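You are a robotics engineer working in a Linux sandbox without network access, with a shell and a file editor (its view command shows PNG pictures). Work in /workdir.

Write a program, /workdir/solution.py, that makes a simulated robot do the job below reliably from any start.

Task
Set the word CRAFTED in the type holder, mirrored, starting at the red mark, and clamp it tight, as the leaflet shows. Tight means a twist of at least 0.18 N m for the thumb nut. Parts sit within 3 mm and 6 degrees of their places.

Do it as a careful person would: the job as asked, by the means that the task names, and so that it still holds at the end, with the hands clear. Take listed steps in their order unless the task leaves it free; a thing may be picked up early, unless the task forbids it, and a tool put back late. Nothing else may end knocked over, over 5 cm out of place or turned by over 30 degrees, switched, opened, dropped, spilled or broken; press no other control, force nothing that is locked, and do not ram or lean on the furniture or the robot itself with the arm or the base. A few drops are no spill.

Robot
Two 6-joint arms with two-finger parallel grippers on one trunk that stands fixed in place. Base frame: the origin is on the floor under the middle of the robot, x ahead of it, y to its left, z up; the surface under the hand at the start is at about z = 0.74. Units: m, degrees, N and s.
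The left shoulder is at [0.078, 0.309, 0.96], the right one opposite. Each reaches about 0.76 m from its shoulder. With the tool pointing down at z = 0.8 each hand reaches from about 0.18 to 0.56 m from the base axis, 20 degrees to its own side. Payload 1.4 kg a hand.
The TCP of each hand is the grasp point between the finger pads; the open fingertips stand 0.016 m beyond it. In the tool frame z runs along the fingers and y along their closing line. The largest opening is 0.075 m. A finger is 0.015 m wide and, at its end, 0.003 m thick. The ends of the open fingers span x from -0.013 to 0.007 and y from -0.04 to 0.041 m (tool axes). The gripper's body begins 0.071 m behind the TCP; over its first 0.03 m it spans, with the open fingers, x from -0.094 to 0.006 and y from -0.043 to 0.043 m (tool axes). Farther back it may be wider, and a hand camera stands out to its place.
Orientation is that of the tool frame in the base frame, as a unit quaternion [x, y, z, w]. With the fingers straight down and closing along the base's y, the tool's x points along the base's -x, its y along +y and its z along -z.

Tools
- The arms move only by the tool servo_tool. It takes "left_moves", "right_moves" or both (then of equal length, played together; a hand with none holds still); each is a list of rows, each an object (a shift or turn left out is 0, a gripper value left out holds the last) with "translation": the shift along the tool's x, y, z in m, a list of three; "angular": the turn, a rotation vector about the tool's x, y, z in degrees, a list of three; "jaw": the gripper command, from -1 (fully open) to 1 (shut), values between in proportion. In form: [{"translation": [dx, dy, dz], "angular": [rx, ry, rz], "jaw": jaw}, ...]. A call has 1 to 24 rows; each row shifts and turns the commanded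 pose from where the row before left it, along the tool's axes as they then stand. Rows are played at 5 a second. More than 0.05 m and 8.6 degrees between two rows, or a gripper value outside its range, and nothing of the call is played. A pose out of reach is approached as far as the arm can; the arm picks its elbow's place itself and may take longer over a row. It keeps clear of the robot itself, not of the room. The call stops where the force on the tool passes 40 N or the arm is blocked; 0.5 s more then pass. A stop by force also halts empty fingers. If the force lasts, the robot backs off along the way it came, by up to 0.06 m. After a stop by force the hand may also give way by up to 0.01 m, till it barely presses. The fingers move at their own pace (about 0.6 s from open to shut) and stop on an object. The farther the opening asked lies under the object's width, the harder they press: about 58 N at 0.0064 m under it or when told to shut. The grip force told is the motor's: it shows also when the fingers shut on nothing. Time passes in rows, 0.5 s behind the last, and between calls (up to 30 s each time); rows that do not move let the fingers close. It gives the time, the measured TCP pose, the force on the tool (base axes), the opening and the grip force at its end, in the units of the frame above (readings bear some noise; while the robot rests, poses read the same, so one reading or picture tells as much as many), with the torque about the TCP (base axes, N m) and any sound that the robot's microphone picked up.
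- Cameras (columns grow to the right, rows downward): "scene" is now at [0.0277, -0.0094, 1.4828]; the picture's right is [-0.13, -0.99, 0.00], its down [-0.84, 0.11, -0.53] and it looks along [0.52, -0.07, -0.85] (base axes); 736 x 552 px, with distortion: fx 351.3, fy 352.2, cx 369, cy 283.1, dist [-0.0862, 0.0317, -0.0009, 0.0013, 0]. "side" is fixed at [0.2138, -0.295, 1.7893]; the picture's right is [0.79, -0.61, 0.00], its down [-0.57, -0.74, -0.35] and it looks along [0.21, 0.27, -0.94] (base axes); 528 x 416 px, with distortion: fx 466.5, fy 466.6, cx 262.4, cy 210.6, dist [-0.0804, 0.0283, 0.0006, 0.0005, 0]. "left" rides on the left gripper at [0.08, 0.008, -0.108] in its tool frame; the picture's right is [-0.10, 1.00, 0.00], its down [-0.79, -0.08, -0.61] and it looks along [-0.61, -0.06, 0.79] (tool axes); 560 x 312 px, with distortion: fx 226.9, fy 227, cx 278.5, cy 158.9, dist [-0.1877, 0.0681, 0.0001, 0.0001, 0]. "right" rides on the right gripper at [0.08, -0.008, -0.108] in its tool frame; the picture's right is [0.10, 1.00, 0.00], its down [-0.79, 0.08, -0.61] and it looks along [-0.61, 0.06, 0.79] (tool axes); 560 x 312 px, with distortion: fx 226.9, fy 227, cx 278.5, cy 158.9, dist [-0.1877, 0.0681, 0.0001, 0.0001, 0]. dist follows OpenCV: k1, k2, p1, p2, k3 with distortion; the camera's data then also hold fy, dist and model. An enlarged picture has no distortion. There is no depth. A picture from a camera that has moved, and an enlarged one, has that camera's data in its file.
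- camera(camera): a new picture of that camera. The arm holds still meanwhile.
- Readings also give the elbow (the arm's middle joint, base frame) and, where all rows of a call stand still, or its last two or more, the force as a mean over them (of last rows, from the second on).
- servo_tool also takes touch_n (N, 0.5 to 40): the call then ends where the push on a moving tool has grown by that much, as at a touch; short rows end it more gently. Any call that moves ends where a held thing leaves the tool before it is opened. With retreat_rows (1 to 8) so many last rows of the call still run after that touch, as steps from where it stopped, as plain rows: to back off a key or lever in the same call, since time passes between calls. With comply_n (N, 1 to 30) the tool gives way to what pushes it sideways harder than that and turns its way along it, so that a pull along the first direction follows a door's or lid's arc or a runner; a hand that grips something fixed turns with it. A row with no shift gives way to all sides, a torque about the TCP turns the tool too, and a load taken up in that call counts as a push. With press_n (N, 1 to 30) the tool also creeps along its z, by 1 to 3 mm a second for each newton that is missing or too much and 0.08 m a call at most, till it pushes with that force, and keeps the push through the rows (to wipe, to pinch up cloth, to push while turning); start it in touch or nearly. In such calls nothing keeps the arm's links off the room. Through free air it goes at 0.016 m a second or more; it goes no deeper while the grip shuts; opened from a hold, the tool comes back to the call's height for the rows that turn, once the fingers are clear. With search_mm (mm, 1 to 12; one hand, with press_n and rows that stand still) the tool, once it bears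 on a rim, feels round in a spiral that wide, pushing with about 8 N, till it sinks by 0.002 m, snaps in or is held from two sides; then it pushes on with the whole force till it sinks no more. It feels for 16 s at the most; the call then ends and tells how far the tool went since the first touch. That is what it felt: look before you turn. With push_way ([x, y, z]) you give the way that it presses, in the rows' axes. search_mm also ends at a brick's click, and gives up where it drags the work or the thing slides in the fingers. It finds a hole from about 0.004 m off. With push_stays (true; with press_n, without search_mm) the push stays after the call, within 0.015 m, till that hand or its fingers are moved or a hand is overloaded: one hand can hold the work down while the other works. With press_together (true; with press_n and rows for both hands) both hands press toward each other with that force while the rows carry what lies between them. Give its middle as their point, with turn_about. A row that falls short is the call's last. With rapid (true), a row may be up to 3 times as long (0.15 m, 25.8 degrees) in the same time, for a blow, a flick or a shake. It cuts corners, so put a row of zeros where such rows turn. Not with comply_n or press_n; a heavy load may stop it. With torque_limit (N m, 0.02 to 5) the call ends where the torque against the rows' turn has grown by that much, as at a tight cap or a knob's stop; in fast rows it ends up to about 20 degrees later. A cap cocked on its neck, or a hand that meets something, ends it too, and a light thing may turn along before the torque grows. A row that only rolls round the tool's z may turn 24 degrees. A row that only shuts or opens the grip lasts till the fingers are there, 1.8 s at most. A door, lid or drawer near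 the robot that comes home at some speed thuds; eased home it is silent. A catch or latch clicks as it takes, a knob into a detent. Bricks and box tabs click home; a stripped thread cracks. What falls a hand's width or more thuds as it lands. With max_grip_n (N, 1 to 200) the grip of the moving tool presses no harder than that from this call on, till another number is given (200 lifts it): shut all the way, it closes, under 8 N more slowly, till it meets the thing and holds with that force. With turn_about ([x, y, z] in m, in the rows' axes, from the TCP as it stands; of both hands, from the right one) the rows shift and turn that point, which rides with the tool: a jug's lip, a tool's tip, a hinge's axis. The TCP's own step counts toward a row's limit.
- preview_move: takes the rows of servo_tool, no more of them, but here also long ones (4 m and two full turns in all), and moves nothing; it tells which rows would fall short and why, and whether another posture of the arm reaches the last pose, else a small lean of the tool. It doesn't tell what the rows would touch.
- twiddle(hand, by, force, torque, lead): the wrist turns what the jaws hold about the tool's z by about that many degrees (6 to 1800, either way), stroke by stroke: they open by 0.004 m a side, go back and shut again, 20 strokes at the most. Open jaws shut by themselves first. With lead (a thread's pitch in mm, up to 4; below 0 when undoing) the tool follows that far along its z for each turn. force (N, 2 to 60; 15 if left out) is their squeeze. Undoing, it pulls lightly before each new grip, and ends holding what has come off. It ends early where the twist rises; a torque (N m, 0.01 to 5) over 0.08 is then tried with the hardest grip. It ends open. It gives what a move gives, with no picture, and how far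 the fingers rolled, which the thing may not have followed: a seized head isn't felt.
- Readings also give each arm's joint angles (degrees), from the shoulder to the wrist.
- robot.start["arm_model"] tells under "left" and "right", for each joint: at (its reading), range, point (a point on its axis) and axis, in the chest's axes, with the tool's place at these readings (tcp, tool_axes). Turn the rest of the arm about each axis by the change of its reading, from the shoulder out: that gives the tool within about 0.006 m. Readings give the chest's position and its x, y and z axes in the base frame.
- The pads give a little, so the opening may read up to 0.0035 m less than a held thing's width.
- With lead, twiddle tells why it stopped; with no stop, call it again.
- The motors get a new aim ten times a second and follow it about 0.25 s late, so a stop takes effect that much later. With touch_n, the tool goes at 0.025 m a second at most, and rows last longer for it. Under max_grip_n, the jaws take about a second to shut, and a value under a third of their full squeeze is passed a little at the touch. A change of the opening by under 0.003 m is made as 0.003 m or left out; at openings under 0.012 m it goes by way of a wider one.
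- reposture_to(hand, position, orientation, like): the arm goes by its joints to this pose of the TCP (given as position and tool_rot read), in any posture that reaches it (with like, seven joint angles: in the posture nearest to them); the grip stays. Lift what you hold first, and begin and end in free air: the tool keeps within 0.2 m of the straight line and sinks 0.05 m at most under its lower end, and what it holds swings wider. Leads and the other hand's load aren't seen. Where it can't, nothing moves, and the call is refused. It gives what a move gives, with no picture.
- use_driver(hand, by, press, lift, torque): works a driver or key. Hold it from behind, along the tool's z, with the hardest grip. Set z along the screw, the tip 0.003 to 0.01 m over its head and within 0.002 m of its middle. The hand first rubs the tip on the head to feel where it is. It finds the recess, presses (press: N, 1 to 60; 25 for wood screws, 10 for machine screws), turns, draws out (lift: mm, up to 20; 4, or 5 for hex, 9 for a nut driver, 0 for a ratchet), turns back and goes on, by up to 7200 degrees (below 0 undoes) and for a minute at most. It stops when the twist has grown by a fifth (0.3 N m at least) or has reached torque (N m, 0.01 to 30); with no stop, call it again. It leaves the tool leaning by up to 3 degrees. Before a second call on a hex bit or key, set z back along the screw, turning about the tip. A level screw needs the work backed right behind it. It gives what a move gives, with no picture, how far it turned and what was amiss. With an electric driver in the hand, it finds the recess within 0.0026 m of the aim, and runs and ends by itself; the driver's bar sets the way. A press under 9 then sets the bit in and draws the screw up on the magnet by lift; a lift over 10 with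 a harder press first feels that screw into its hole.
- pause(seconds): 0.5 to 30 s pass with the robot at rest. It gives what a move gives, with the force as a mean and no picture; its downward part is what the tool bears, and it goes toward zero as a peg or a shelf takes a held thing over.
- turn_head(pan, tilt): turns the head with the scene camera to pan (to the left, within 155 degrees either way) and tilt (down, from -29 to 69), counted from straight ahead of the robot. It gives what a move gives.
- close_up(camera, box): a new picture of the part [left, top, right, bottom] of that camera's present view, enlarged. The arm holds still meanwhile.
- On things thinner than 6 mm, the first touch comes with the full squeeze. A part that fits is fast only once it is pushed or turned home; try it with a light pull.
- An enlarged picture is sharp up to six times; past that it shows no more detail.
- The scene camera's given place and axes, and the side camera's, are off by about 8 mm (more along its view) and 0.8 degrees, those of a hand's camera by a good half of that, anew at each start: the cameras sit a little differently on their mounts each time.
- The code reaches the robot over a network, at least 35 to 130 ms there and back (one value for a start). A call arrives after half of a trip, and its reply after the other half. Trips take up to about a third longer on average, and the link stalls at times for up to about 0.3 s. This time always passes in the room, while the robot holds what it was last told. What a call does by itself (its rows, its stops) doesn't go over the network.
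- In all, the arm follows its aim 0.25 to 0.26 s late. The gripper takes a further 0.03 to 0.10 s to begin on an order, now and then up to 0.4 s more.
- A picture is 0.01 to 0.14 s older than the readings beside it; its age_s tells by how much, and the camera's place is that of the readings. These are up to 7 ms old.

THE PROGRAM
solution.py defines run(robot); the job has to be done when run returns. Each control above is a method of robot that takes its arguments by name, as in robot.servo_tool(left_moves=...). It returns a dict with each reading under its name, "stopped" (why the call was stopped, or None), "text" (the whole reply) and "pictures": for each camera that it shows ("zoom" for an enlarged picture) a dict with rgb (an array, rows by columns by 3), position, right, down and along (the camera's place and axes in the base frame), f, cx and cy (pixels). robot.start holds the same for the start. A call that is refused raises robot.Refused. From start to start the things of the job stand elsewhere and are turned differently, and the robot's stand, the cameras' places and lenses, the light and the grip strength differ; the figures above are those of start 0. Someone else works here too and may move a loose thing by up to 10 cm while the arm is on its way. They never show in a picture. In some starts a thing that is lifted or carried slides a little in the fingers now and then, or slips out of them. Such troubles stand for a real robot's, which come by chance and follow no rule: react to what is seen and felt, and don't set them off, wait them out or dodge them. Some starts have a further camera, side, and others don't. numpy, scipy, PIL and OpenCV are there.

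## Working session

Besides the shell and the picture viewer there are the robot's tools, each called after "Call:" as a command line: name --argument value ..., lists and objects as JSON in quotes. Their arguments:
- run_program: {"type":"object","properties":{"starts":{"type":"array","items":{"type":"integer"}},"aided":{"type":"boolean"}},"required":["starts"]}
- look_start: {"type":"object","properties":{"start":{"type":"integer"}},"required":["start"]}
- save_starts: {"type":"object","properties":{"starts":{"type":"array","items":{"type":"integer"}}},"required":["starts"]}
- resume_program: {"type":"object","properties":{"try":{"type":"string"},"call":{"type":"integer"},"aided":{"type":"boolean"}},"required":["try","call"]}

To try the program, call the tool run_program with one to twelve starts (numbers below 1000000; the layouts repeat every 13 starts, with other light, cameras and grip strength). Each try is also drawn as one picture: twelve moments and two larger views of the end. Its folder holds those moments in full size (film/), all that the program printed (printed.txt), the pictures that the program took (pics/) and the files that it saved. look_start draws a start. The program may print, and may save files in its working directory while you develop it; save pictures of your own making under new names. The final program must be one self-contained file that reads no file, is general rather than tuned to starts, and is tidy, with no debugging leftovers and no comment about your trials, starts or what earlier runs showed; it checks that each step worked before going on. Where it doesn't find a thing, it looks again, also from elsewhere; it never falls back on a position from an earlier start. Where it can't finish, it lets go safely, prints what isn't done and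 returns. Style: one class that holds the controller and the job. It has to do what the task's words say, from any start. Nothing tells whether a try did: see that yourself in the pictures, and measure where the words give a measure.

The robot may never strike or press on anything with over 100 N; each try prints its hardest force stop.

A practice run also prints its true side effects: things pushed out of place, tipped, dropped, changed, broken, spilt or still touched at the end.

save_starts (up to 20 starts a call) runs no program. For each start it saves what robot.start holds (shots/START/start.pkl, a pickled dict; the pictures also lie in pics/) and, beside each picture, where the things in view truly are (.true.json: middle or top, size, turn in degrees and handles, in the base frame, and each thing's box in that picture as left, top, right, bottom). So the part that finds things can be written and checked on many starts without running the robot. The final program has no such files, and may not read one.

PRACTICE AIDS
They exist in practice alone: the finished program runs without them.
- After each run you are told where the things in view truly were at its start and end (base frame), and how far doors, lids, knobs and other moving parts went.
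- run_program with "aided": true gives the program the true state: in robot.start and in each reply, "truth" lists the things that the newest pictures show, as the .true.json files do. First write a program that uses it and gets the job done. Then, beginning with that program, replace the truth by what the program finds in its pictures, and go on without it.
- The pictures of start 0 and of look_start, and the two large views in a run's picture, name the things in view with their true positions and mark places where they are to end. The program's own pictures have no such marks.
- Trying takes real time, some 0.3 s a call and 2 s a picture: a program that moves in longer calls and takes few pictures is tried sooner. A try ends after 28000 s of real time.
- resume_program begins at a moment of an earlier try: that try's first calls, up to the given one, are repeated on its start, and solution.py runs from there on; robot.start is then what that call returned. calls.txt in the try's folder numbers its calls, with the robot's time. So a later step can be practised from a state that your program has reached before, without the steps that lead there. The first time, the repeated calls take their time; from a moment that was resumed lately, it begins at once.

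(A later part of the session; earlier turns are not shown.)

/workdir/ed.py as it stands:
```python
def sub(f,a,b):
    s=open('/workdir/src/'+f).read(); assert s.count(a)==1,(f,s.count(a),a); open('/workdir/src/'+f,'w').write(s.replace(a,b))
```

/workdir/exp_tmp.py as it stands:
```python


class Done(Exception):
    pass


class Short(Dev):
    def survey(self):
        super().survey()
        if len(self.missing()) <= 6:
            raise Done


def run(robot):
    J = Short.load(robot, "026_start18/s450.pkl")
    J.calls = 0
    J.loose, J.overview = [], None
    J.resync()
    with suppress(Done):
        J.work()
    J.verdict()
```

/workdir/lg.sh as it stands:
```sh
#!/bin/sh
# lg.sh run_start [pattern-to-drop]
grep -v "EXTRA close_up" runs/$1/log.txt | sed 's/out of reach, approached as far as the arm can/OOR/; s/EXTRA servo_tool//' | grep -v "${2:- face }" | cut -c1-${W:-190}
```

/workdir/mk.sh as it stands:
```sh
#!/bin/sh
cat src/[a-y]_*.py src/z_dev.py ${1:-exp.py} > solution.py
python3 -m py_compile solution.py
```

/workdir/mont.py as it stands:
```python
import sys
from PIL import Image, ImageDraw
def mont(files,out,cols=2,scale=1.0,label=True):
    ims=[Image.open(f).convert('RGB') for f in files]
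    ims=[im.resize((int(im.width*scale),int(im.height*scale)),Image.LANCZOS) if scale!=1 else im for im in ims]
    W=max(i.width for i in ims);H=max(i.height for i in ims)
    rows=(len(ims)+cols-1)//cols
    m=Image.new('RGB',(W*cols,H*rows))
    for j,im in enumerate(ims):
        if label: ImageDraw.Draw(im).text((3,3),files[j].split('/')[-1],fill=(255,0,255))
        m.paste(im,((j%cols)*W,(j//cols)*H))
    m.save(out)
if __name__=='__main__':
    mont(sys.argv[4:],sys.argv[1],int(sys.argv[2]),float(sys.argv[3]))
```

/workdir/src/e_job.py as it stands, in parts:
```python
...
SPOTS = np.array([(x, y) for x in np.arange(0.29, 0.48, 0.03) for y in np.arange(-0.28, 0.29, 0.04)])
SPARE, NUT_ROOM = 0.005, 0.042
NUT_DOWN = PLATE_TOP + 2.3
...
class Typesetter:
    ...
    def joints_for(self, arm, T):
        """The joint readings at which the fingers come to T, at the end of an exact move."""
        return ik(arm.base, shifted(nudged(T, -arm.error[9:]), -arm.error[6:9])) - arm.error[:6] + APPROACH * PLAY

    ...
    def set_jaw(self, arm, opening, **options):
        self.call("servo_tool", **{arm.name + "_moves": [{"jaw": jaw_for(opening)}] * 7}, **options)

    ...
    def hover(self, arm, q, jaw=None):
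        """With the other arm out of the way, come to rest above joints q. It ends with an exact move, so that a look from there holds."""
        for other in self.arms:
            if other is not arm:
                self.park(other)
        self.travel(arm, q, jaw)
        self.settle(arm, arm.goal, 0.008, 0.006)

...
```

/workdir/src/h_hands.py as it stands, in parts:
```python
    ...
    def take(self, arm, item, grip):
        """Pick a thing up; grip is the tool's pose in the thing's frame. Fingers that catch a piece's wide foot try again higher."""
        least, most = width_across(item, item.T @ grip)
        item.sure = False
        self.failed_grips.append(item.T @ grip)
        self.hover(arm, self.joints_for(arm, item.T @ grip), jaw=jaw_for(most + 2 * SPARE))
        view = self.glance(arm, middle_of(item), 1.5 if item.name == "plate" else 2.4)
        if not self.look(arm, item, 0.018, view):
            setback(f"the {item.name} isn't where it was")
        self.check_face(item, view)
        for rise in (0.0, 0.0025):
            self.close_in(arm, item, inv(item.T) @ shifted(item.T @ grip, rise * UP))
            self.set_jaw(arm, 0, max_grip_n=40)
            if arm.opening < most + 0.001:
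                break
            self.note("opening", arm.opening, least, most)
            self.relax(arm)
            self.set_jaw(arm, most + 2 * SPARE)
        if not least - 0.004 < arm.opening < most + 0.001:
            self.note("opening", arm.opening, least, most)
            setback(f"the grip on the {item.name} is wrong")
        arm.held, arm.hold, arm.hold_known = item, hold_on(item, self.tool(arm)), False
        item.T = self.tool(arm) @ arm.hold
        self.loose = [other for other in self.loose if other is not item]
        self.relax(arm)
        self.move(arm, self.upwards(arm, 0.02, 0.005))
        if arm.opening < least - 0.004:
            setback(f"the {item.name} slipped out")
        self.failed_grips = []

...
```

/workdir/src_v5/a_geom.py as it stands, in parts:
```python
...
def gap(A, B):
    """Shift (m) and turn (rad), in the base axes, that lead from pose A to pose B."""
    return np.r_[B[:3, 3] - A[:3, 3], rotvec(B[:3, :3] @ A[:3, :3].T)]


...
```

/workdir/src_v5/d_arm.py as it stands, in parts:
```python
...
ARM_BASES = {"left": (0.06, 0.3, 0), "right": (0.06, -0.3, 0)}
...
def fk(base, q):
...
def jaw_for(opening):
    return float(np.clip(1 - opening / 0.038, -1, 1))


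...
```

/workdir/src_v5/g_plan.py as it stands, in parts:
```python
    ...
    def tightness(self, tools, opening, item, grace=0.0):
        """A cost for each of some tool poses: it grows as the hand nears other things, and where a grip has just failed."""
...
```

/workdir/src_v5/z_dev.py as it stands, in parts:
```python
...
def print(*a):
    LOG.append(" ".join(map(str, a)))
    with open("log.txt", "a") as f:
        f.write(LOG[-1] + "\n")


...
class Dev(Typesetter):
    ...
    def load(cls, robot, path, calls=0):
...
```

Call:
resume_program --try "026_start18" --call 450 --aided true

```text
start 18: the program ran to its end; ended at 1042 s after 43 calls; force stops 0; side effects: none; picture: runs/042_start18/film.png
truly, at the start (base frame, m): type holder middle [0.512, -0.127, 0.758], turned -93.0 degrees; brass letter c middle [0.569, 0.169, 0.761], turned 167.0 degrees; brass letter r middle [0.648, 0.185, 0.755], turned 142.0 degrees; brass letter a middle [0.421, -0.073, 0.755], turned -94.0 degrees; brass letter f middle [0.598, 0.062, 0.761], turned -22.0 degrees; brass letter t middle [0.541, 0.028, 0.761], turned -80.0 degrees; brass letter e middle [0.437, 0.169, 0.746], turned -5.0 degrees; brass letter d middle [0.65, 0.005, 0.755], turned 57.0 degrees; blank spacer middle [0.712, -0.459, 0.752], turned 90.0 degrees; clamp plate middle [0.572, -0.387, 0.756], turned -89.0 degrees; thumb nut middle [0.502, -0.383, 0.751], turned 91.0 degrees; thumb nut middle [0.439, -0.204, 0.745], turned 155.0 degrees; yellow duster middle [0.541, 0.384, 0.75], its own corners [[0.682, 0.307, 0.741], [0.617, 0.492, 0.741], [0.438, 0.486, 0.743], [0.431, 0.309, 0.741]], 58% lying open; clamp plate board middle [0.537, -0.387, 0.747], turned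 -89.0 degrees; brass letter p middle [0.479, 0.116, 0.761], turned 87.0 degrees; brass letter g middle [0.532, 0.115, 0.761], turned -96.0 degrees
truly, at the end (base frame, m): type holder middle [0.512, -0.127, 0.758], turned -93.0 degrees; brass letter c middle [0.511, -0.178, 0.765], turned -93.0 degrees; brass letter r middle [0.512, -0.163, 0.765], turned -93.0 degrees; brass letter a middle [0.513, -0.147, 0.765], turned -93.0 degrees; brass letter f middle [0.513, -0.133, 0.765], turned -93.0 degrees; brass letter t middle [0.514, -0.12, 0.765], turned -93.0 degrees; brass letter e middle [0.515, -0.106, 0.765], turned -93.0 degrees; brass letter d middle [0.515, -0.092, 0.765], turned -92.0 degrees; blank spacer middle [0.516, -0.078, 0.763], turned 89.0 degrees; clamp plate middle [0.572, -0.387, 0.756], turned -89.0 degrees; thumb nut middle [0.502, -0.383, 0.751], turned 91.0 degrees; thumb nut middle [0.439, -0.204, 0.745], turned 155.0 degrees; clamp plate board middle [0.537, -0.387, 0.747], turned -89.0 degrees; yellow duster middle [0.541, 0.384, 0.75], its own corners [[0.682, 0.307, 0.741], [0.617, 0.492, 0.741], [0.438, 0.486, 0.743], [0.431, 0.309, 0.741]], 58% lying open
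cpu 33; setbacks 0:  []
```

```bash
cd /workdir; W=150 ./lg.sh 042_start18; ./mk.sh
```

```text
[5 t939] plate 0.228 0.9 0.754 0.1
[5 t939] row spacer 0.38 -2.6 -1.4
[7 t939] survey 7 []
[7 t939] advance spacer upright right direct [37.0, 35.0, 109.0, 17.0, 3.0, -19.0]
[10 t954] MOVED blank spacer [-324.  382.    1.]
[12 t958] take spacer [2.6 3.  1.4]
[14 t962] take spacer [0.  0.1 0.3]
[24 t986] line_up spacer [-0.1  0.  33.   0.3  0.3  0.1]
[29 t1006] line_up spacer [-0.2  1.6 16.6 -0.   0.4 -0.2]
[32 t1020] line_up spacer [ 0.2 -0.4 17.1  0.1 -0.   0.1]
[33 t1028] lowered -0.0001
[42 t1041] row spacer 0.73 -0.6 -0.4
[43 t1041] end c(51,2,25) r(36,2,25) a(20,2,25) f(6,1,25) t(-7,2,25) e(-21,2,25) d(-35,1,25) spacer(-49,1,23)
```

```bash
cd /workdir && sed "s#GOAL#6#; s#STATE#037_start37/s378.pkl#; s#class Short(Dev):#class Short(Dev):\n    def entry(self, name):\n        return super().entry(name) @ pose([-0.0025, 0, 0])\n#" exp_res.tpl > exp_tmp.py && ./mk.sh exp_tmp.py
```

```text
(no output)
```

Call:
resume_program --try "037_start37" --call 378 --aided true

```text
start 37: the program ran to its end; ended at 903 s after 58 calls; force stops 0; side effects: none; picture: runs/043_start37/film.png
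truly, at the start (base frame, m): type holder middle [0.48, -0.08, 0.758], turned -83.0 degrees; brass letter c middle [0.553, 0.305, 0.747], turned 80.0 degrees; brass letter r middle [0.557, 0.229, 0.761], turned 34.0 degrees; brass letter a middle [0.483, 0.109, 0.761], turned -159.0 degrees; brass letter f middle [0.562, -0.041, 0.755], turned 2.0 degrees; brass letter t middle [0.519, 0.112, 0.761], turned 87.0 degrees; brass letter e middle [0.47, 0.238, 0.761], turned -96.0 degrees; brass letter d middle [0.67, 0.194, 0.755], turned -157.0 degrees; blank spacer middle [0.56, 0.047, 0.752], turned 92.0 degrees; clamp plate middle [0.575, -0.335, 0.756], turned -90.0 degrees; thumb nut middle [0.505, -0.33, 0.751], turned 90.0 degrees; thumb nut middle [0.4, -0.211, 0.745], turned 131.0 degrees; yellow duster middle [0.541, 0.434, 0.75], its own corners [[0.682, 0.357, 0.741], [0.617, 0.542, 0.741], [0.438, 0.536, 0.743], [0.431, 0.359, 0.741]], 58% lying open; clamp plate board middle [0.54, -0.335, 0.747], turned -90.0 degrees; brass letter p middle [0.468, 0.176, 0.761], turned 87.0 degrees; brass letter g middle [0.521, 0.174, 0.761], turned -96.0 degrees
truly, at the end (base frame, m): type holder middle [0.48, -0.08, 0.758], turned -83.0 degrees; brass letter c middle [0.487, -0.13, 0.765], turned -83.0 degrees; brass letter r middle [0.486, -0.116, 0.765], turned -83.0 degrees; brass letter a middle [0.483, -0.1, 0.765], turned -83.0 degrees; brass letter f middle [0.482, -0.085, 0.765], turned -83.0 degrees; brass letter t middle [0.481, -0.072, 0.765], turned -83.0 degrees; brass letter e middle [0.479, -0.059, 0.765], turned -83.0 degrees; brass letter d middle [0.477, -0.045, 0.765], turned -83.0 degrees; blank spacer middle [0.475, -0.029, 0.763],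 turned 98.0 degrees; clamp plate middle [0.575, -0.335, 0.756], turned -90.0 degrees; thumb nut middle [0.505, -0.33, 0.751], turned 90.0 degrees; thumb nut middle [0.4, -0.211, 0.745], turned 131.0 degrees; yellow duster middle [0.541, 0.434, 0.75], its own corners [[0.682, 0.357, 0.741], [0.617, 0.542, 0.741], [0.438, 0.536, 0.743], [0.431, 0.359, 0.741]], 58% lying open; clamp plate board middle [0.54, -0.335, 0.747], turned -90.0 degrees; brass letter p middle [0.468, 0.176, 0.761], turned 87.0 degrees
cpu 17; setbacks 1: something stops the hand above the spacer x1 []
```

```bash
cd /workdir && W=150 ./lg.sh $(ls runs | tail -1)
```

```text
[5 t785] plate 0.231 0.81 0.754 0.1
[5 t785] row spacer 0.35 -3.1 -0.3
[7 t785] survey 7 []
[7 t785] advance spacer upright left direct [-21.0, 66.0, 53.0, 43.0, -30.0, 63.0]
Looking again, as something stops the hand above the spacer.
[19 t820] row spacer 0.34 -3.5 -1.6
[20 t820] survey 7 []
[20 t820] advance spacer upright left direct [-24.0, 70.0, 43.0, 53.0, -22.0, 62.0]
[23 t831] MOVED blank spacer [-3.  0.  1.]
[29 t849] MOVED blank spacer [-2.  0.  0.]
[29 t849] take spacer [4.1 0.4 2.1]
[31 t853] take spacer [-0.1  0.4 -0.9]
[40 t868] line_up spacer [ 1.  -0.9 32.7 -0.6  0.2 -0.1]
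[42 t873] line_up spacer [ 0.6  1.1 16.7  0.2 -0.1 -0.2]
[46 t885] line_up spacer [ 0.4  0.3 14.9  0.1  0.2 -0.3]
[47 t888] lowered 0.0006
[56 t901] row spacer 0.71 -2.2 -0.5
[58 t901] end c(50,1,25) r(36,2,25) a(20,1,25) f(5,1,25) t(-8,2,25) e(-21,2,25) d(-35,1,25) spacer(-51,1,23)
```

```bash
cd /workdir && cat > t20.py <<'EOF'
from dev import *
def moves(run):
    f=open(f'runs/{run}/moves.pkl','rb'); out=[]
    while True:
        try: out.append(pickle.load(f))
        except EOFError: return out
if __name__=='__main__':
  for m in moves(sys.argv[1]):
    if m['by']=='settle':
        base=np.add(ARM_BASES[m['arm']],[0,0,0.96]); q=m['path'][-1]
        print(m['arm'][0],m['held'],q.round(),(m['read']-q).round(1),(gap(fk(base,q),fk(base,m['read']))[:3]*1e3).round(1),m['lag'].round(1))
EOF
python3 t20.py 043_start37; ls runs/043_start37/*.jpg | head -20; sed -n 1,14p runs/043_start37/calls.txt | cut -c1-150
```

```text
l None [-21.  61.  53.  47. -30.  63.] [ 0.1  0.2 -0.6  0.1  0.   0. ] [1.8 0.2 0.9] [0.4 1.6 0.3 1.1 1.  0.7]
l None [-21.  66.  52.  45. -32.  65.] [ 0.1 -0.1  0.7 -0.1  0.  -0.1] [-2.1  1.5 -2.1] [0.4 1.5 0.5 1.1 1.  0.7]
l None [-21.  66.  52.  45. -32.  65.] [-0.1 -1.2  0.1  0.  -0.  -0.2] [ 2.5 -1.9 11. ] [0.4 1.6 0.3 1.1 1.  0.7]
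l None [-21.  66.  52.  45. -32.  65.] [-0.  -0.8 -0.6  0.3  0.  -0.1] [ 4.3 -1.8 10.8] [0.4 1.6 0.3 1.1 1.  0.7]
l None [-21.  66.  52.  45. -32.  65.] [-0.1 -1.3  0.3 -0.1  0.2 -0.1] [ 2.3 -1.4  9.9] [0.4 1.6 0.3 1.1 1.  0.7]
l None [-24.  65.  43.  56. -22.  62.] [-0.  -0.4  0.2 -0.3  0.2 -0.3] [ 0.9 -0.3  3. ] [0.4 1.6 0.3 1.1 1.  0.7]
l None [-24.  70.  43.  53. -22.  62.] [-0.   0.2  0.4 -0.3  0.1 -0.2] [-1.4  0.4 -4. ] [0.4 1.7 0.2 1.  0.9 0.8]
l None [-24.  70.  43.  53. -22.  62.] [ 0.  -0.4  0.4 -0.5 -0.  -0. ] [ 1.5 -0.3  2.2] [0.4 1.6 0.1 0.9 0.9 0.9]
l None [-24.  70.  43.  53. -22.  62.] [ 0.  -0.6  0.1 -0.4 -0.  -0.1] [ 2.9 -1.1  5.1] [ 0.4  1.8 -0.1  0.7  0.9  0.9]
l None [-24.  70.  43.  53. -22.  62.] [ 0.  -0.2  0.8 -0.1  0.2 -0.2] [-2.5  1.8 -2.4] [ 0.4  2.  -0.1  0.6  0.9  0.9]
l None [-24.  70.  43.  53. -22.  62.] [ 0.1  0.2 -0.4  0.  -0.1  0.2] [ 1.5 -0.2  0.5] [ 0.4  2.  -0.4  0.6  0.8  1. ]
l None [-24.  69.  45.  52. -21.  61.] [-0.   0.2 -0.2  0.2  0.1  0. ] [-0.1 -0.  -0.5] [ 0.4  2.  -0.2  0.6  0.9  0.9]
l spacer [-36.  51.  68.  41. -18.  48.] [-0.   0.2 -0.5  0.3  0.   0.1] [ 0.9 -1.1  1.2] [ 0.4  1.9 -0.2  0.6  0.8  0.9]
l spacer [-36.  54.  63.  45. -17.  47.] [-0.1  0.4 -0.9  0.8 -0.1  0.2] [-0.3 -1.1  0.2] [0.4 1.9 0.  0.7 0.8 0.9]
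l spacer [-36.  56.  65.  41. -17.  47.] [ 0.  -0.2  0.2 -0.3 -0.1  0. ] [ 0.3 -0.4  0.7] [0.4 1.7 0.3 1.  0.9 0.8]
l spacer [-36.  55.  66.  41. -17.  47.] [-0.1  0.1 -0.2 -0.1  0.2 -0.2] [ 0.8 -0.5 -0.1] [0.4 1.8 0.3 0.9 0.9 0.8]
l spacer [-36.  55.  66.  41. -17.  47.] [ 0.  -0.1  0.6 -0.3  0.  -0.2] [-1.5  1.2 -1.8] [0.4 1.7 0.3 0.9 0.8 0.9]
l spacer [-36.  55.  66.  41. -17.  47.] [-0.   0.1 -0.3  0.2 -0.1  0.3] [ 0.7 -0.8  0.7] [0.4 1.8 0.1 0.8 0.8 0.9]
runs/043_start37/v0007_survey.jpg
runs/043_start37/v0010_look_spacer.jpg
runs/043_start37/v0020_survey.jpg
runs/043_start37/v0023_look_spacer.jpg
runs/043_start37/v0029_look_spacer.jpg
runs/043_start37/v0031_look_spacer.jpg
runs/043_start37/v0037_held_spacer.jpg
runs/043_start37/v0038_held_spacer.jpg
runs/043_start37/v0038_look_holder.jpg
runs/043_start37/v0040_held_spacer.jpg
runs/043_start37/v0040_look_holder.jpg
runs/043_start37/v0042_held_spacer.jpg
runs/043_start37/v0042_look_holder.jpg
runs/043_start37/v0046_held_spacer.jpg
runs/043_start37/v0046_look_holder.jpg
runs/043_start37/v0057_survey.jpg
1 2.2 s servo_tool
2 3.0 s reposture_to
3 7.1 s servo_tool
4 7.9 s reposture_to
5 9.1 s turn_head
6 9.1 s camera
7 9.2 s close_up
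8 9.4 s close_up
9 9.9 s close_up
10 10.4 s close_up
11 13.2 s close_up
12 13.7 s close_up
13 14.8 s close_up
14 17.0 s close_up
```

```bash
cd /workdir && python3 mont.py /tmp/m.png 3 0.9 runs/043_start37/v0010_look_spacer.jpg runs/043_start37/v0023_look_spacer.jpg runs/043_start37/v0029_look_spacer.jpg runs/043_start37/v0031_look_spacer.jpg && echo ok; grep -h "take " runs/037_*/log.txt runs/026_*/log.txt | python3 -c "
import sys,re,numpy as np
L=[(l.split()[3],[float(x) for x in re.findall(r'-?\d+\.\d*',l.split('[')[-1])]) for l in sys.stdin if l.split()[2]=='take']
for n in ('spacer','nut','plate','brass','letter'):
    a=np.array([v for k,v in L if k==n or n=='letter' and len(k)==1]); h=np.linalg.norm(a[:,:2],axis=1)
    print(n,len(a),np.quantile(h,[.5,.9,.97,1]).round(1),np.quantile(a[:,2],[0,.1,.5,.9,1]).round(1))
"; grep -c MOVED runs/037_*/log.txt
```

```text
ok
spacer 34 [1.  2.  3.5 3.9] [-1.6 -0.5  0.7  1.8  4.9]
nut 43 [0.9 1.6 2.5 5.5] [-1.4 -1.3 -0.5  1.1  2.4]
plate 32 [1.1 2.3 3.  4.8] [-4.2 -1.8  0.6  1.7  7.1]
brass 27 [1.1 2.3 2.5 2.5] [-1.8 -1.2 -0.1  0.9  1.5]
letter 238 [1.1 2.2 3.4 9.3] [-3.8 -1.1  0.1  1.4 13.2]
runs/037_start36/log.txt:3
runs/037_start37/log.txt:3
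runs/037_start38/log.txt:3
runs/037_start39/log.txt:2
runs/037_start40/log.txt:3
runs/037_start41/log.txt:4
runs/037_start42/log.txt:3
runs/037_start43/log.txt:0
```

View /tmp/m.png

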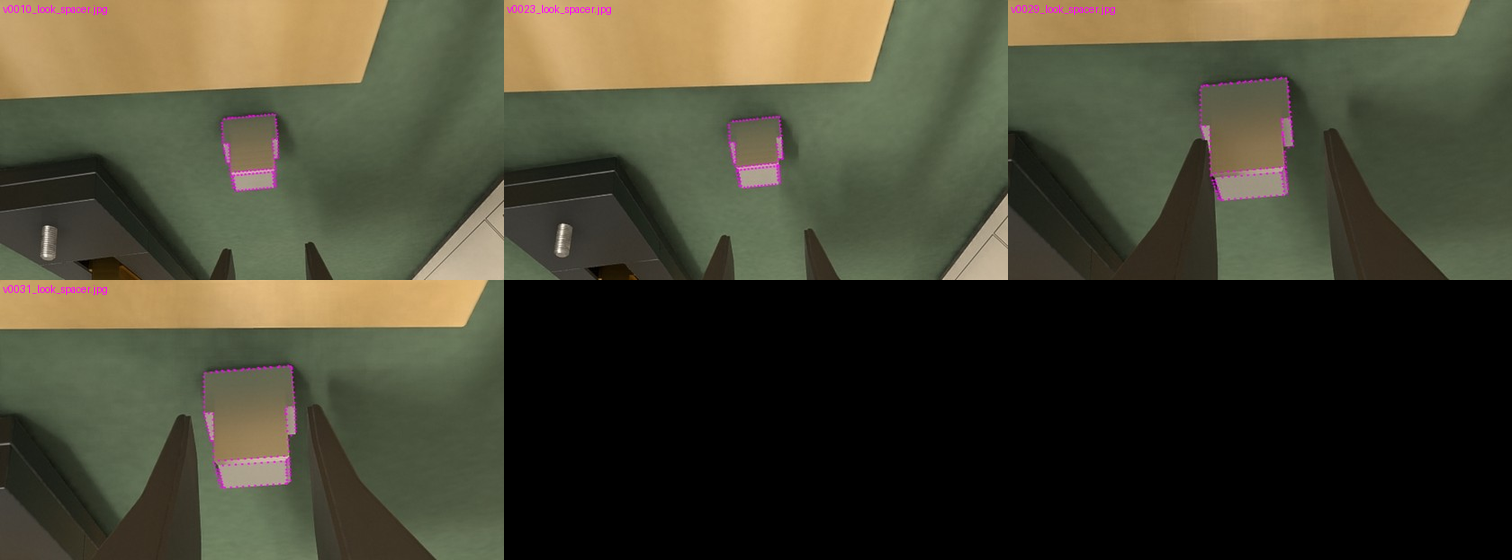

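```bash
cd /workdir && grep -h "MOVED" runs/037_*/log.txt runs/026_*/log.txt | grep -v "thumb nut \[ *-\?[01]\. *-\?[01]\. " | cut -c1-70 | tr '\n' ';'; python3 - <<'EOF'
from ed import sub
sub('h_hands.py','''        item.sure = False
        self.failed_grips.append(item.T @ grip)
        self.hover(arm, self.joints_for(arm, item.T @ grip), jaw=jaw_for(most + 2 * SPARE))
''','''        roomy = self.tightness((item.T @ grip)[None], most + 3.4 * SPARE, item)[0] % 1 < 0.5
''') if False else None
EOF
```

```text
[344 t753] MOVED brass letter e [-3. -4.  0.];[755 t1628] MOVED thumb nut [  0. 194.   6.];[1028 t2082] MOVED thumb nut [   0. -194.    0.];[217 t463] MOVED brass letter f [-1.  2.  0.];[763 t1664] MOVED thumb nut [-22. 192.   6.];[1007 t2013] MOVED thumb nut [  22. -192.    0.];[532 t1172] MOVED thumb nut [ 17. -74.  -1.];[736 t1597] MOVED thumb nut [  2. 194.   6.];[985 t2003] MOVED thumb nut [  -2. -194.    0.];[758 t1661] MOVED thumb nut [ 19. 193.   6.];[999 t2280] MOVED thumb nut [ -19. -193.    0.];[182 t356] MOVED brass letter f [-4.  0.  0.];[715 t1530] MOVED thumb nut [ -1. 194.   6.];[947 t1938] MOVED thumb nut [   1. -194.    0.];[215 t451] MOVED brass letter f [-2.  1.  0.];[228 t492] MOVED brass letter f [-2.  2.  0.];[783 t1645] MOVED thumb nut [  2. 194.   6.];[1002 t2050] MOVED thumb nut [  -2. -194.    0.];[471 t985] MOVED clamp plate [-2.  0.  0.];[766 t1799] MOVED thumb nut [  5. 194.   6.];[1007 t2209] MOVED thumb nut [  -5. -194.    0.];[317 t638] MOVED brass letter d [-2.  0.  0.];[721 t1472] MOVED thumb nut [ 18. 193.   6.];[1022 t2015] MOVED thumb nut [ -18. -193.    0.];[178 t358] MOVED brass letter f [-4.  0.  0.];[191 t386] MOVED brass letter f [ 4. -1.  0.];[198 t408] MOVED brass letter f [-2.  0.  0.];[423 t900] MOVED clamp plate [-2.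  0.  0.];[719 t1476] MOVED thumb nut [  0. 194.   6.];[968 t1878] MOVED thumb nut [   0. -194.    0.];[782 t1546] MOVED thumb nut [  3. 194.   6.];[1072 t1937] MOVED thumb nut [  -3. -194.    0.];[272 t541] MOVED brass letter t [-1. -2.  0.];[468 t942] MOVED clamp plate [-3.  0.  0.];[764 t1504] MOVED thumb nut [  5. 194.   6.];[1040 t1920] MOVED thumb nut [  -5. -194.    0.];[711 t1420] MOVED thumb nut [-31. 192.   6.];[988 t1833] MOVED thumb nut [  31. -192.    0.];[349 t693] MOVED brass letter d [0. 3. 0.];[834 t1972] MOVED thumb nut [  9. 194.   6.];[1060 t2438] MOVED thumb nut [ -10. -194.    0.];[528 t1061] MOVED clamp plate [-2.  0.  0.];[533 t1076] MOVED clamp plate [-2.  0.  0.];[803 t1635] MOVED thumb nut [  8. 194.   6.];[1050 t2140] MOVED thumb nut [  -9. -194.    0.];[746 t1436] MOVED thumb nut [  0. 194.   6.];[1011 t2013] MOVED thumb nut [   0. -194.    0.];[358 t748] MOVED brass letter e [-4. -2.  0.];[526 t1126] MOVED clamp plate [-2.  0.  0.];[533 t1148] MOVED clamp plate [-2.  1.  0.];[813 t1735] MOVED thumb nut [  1. 194.   6.];[1030 t2109] MOVED thumb nut [  -1. -194.    0.];
```

```bash
cd /workdir && python3 - <<'EOF'
from ed import sub
sub('h_hands.py','''        item.sure = False
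        self.failed_grips.append(item.T @ grip)
        self.hover(arm, self.joints_for(arm, item.T @ grip), jaw=jaw_for(most + 2 * SPARE))
''','''        narrow, wide = (self.tightness((item.T @ grip)[None], most + 2 * spare, item)[0] for spare in (SPARE, AMPLE))
        opening, item.sure = most + 2 * (AMPLE if wide < narrow + 0.3 else SPARE), False
        self.failed_grips.append(item.T @ grip)
        self.hover(arm, self.joints_for(arm, item.T @ grip), jaw=jaw_for(opening))
''')
sub('h_hands.py','''            self.set_jaw(arm, most + 2 * SPARE)
''','''            self.set_jaw(arm, opening)
''')
sub('e_job.py','SPARE, NUT_ROOM = 0.005, 0.042','SPARE, AMPLE, NUT_ROOM = 0.005, 0.0085, 0.042')
EOF
sed "s#GOAL#6#; s#STATE#037_start37/s378.pkl#; s#class Short(Dev):#class Short(Dev):\n    def entry(self, name):\n        return super().entry(name) @ pose([-0.004, 0, 0])\n#" exp_res.tpl > exp_tmp.py && ./mk.sh exp_tmp.py
```

```text
(no output)
```

Call:
resume_program --try "037_start37" --call 378 --aided true

```text
start 37: the program ran to its end; ended at 875 s after 48 calls; force stops 0; side effects: none; picture: runs/044_start37/film.png
truly, at the start (base frame, m): type holder middle [0.48, -0.08, 0.758], turned -83.0 degrees; brass letter c middle [0.553, 0.305, 0.747], turned 80.0 degrees; brass letter r middle [0.557, 0.229, 0.761], turned 34.0 degrees; brass letter a middle [0.483, 0.109, 0.761], turned -159.0 degrees; brass letter f middle [0.562, -0.041, 0.755], turned 2.0 degrees; brass letter t middle [0.519, 0.112, 0.761], turned 87.0 degrees; brass letter e middle [0.47, 0.238, 0.761], turned -96.0 degrees; brass letter d middle [0.67, 0.194, 0.755], turned -157.0 degrees; blank spacer middle [0.56, 0.047, 0.752], turned 92.0 degrees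; clamp plate middle [0.575, -0.335, 0.756], turned -90.0 degrees; thumb nut middle [0.505, -0.33, 0.751], turned 90.0 degrees; thumb nut middle [0.4, -0.211, 0.745], turned 131.0 degrees; yellow duster middle [0.541, 0.434, 0.75], its own corners [[0.682, 0.357, 0.741], [0.617, 0.542, 0.741], [0.438, 0.536, 0.743], [0.431, 0.359, 0.741]], 58% lying open; clamp plate board middle [0.54, -0.335, 0.747], turned -90.0 degrees; brass letter p middle [0.468, 0.176, 0.761], turned 87.0 degrees; brass letter g middle [0.521, 0.174, 0.761], turned -96.0 degrees
truly, at the end (base frame, m): type holder middle [0.48, -0.08, 0.758], turned -83.0 degrees; brass letter c middle [0.487, -0.13, 0.765], turned -83.0 degrees; brass letter r middle [0.486, -0.116, 0.765], turned -83.0 degrees; brass letter a middle [0.483, -0.1, 0.765], turned -83.0 degrees; brass letter f middle [0.482, -0.085, 0.765], turned -83.0 degrees; brass letter t middle [0.481, -0.072, 0.765], turned -83.0 degrees; brass letter e middle [0.479, -0.059, 0.765], turned -83.0 degrees; brass letter d middle [0.477, -0.045, 0.765], turned -83.0 degrees; blank spacer middle [0.475, -0.029, 0.763], turned 98.0 degrees; clamp plate middle [0.575, -0.335, 0.756], turned -90.0 degrees; thumb nut middle [0.505, -0.33, 0.751], turned 90.0 degrees; thumb nut middle [0.4, -0.211, 0.745], turned 131.0 degrees; yellow duster middle [0.541, 0.434, 0.75], its own corners [[0.682, 0.357, 0.741], [0.617, 0.542, 0.741], [0.438, 0.536, 0.743], [0.431, 0.359, 0.741]], 58% lying open; clamp plate board middle [0.54, -0.335, 0.747], turned -90.0 degrees; brass letter p middle [0.468, 0.176, 0.761], turned 87.0 degrees
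cpu 11; setbacks 0:  []
```

```bash
cd /workdir && W=150 ./lg.sh $(ls runs | tail -1)
```

```text
[5 t785] plate 0.231 0.81 0.754 0.1
[5 t785] row spacer 0.36 -3.1 -0.3
[7 t785] survey 7 []
[7 t785] advance spacer upright left direct [-23.0, 69.0, 45.0, 51.0, -26.0, 64.0]
[15 t812] take spacer [-1.2  2.3 -1.5]
[21 t830] take spacer [ 0.5 -0.7  0.7]
[31 t849] line_up spacer [ 0.1  0.4 34.9  0.4 -0.1 -0. ]
[33 t853] line_up spacer [-0.1  0.8 15.2 -0.  -0.   0. ]
[34 t857] lowered 0.012
[37 t861] lowered again 0.0013
[46 t874] row spacer 0.73 -2.4 -0.4
[48 t874] end c(50,1,25) r(36,2,25) a(20,1,25) f(5,1,25) t(-8,2,25) e(-21,2,25) d(-35,1,25) spacer(-51,1,23)
```

```bash
cd /workdir && ./mk.sh
```

```text
(no output)
```

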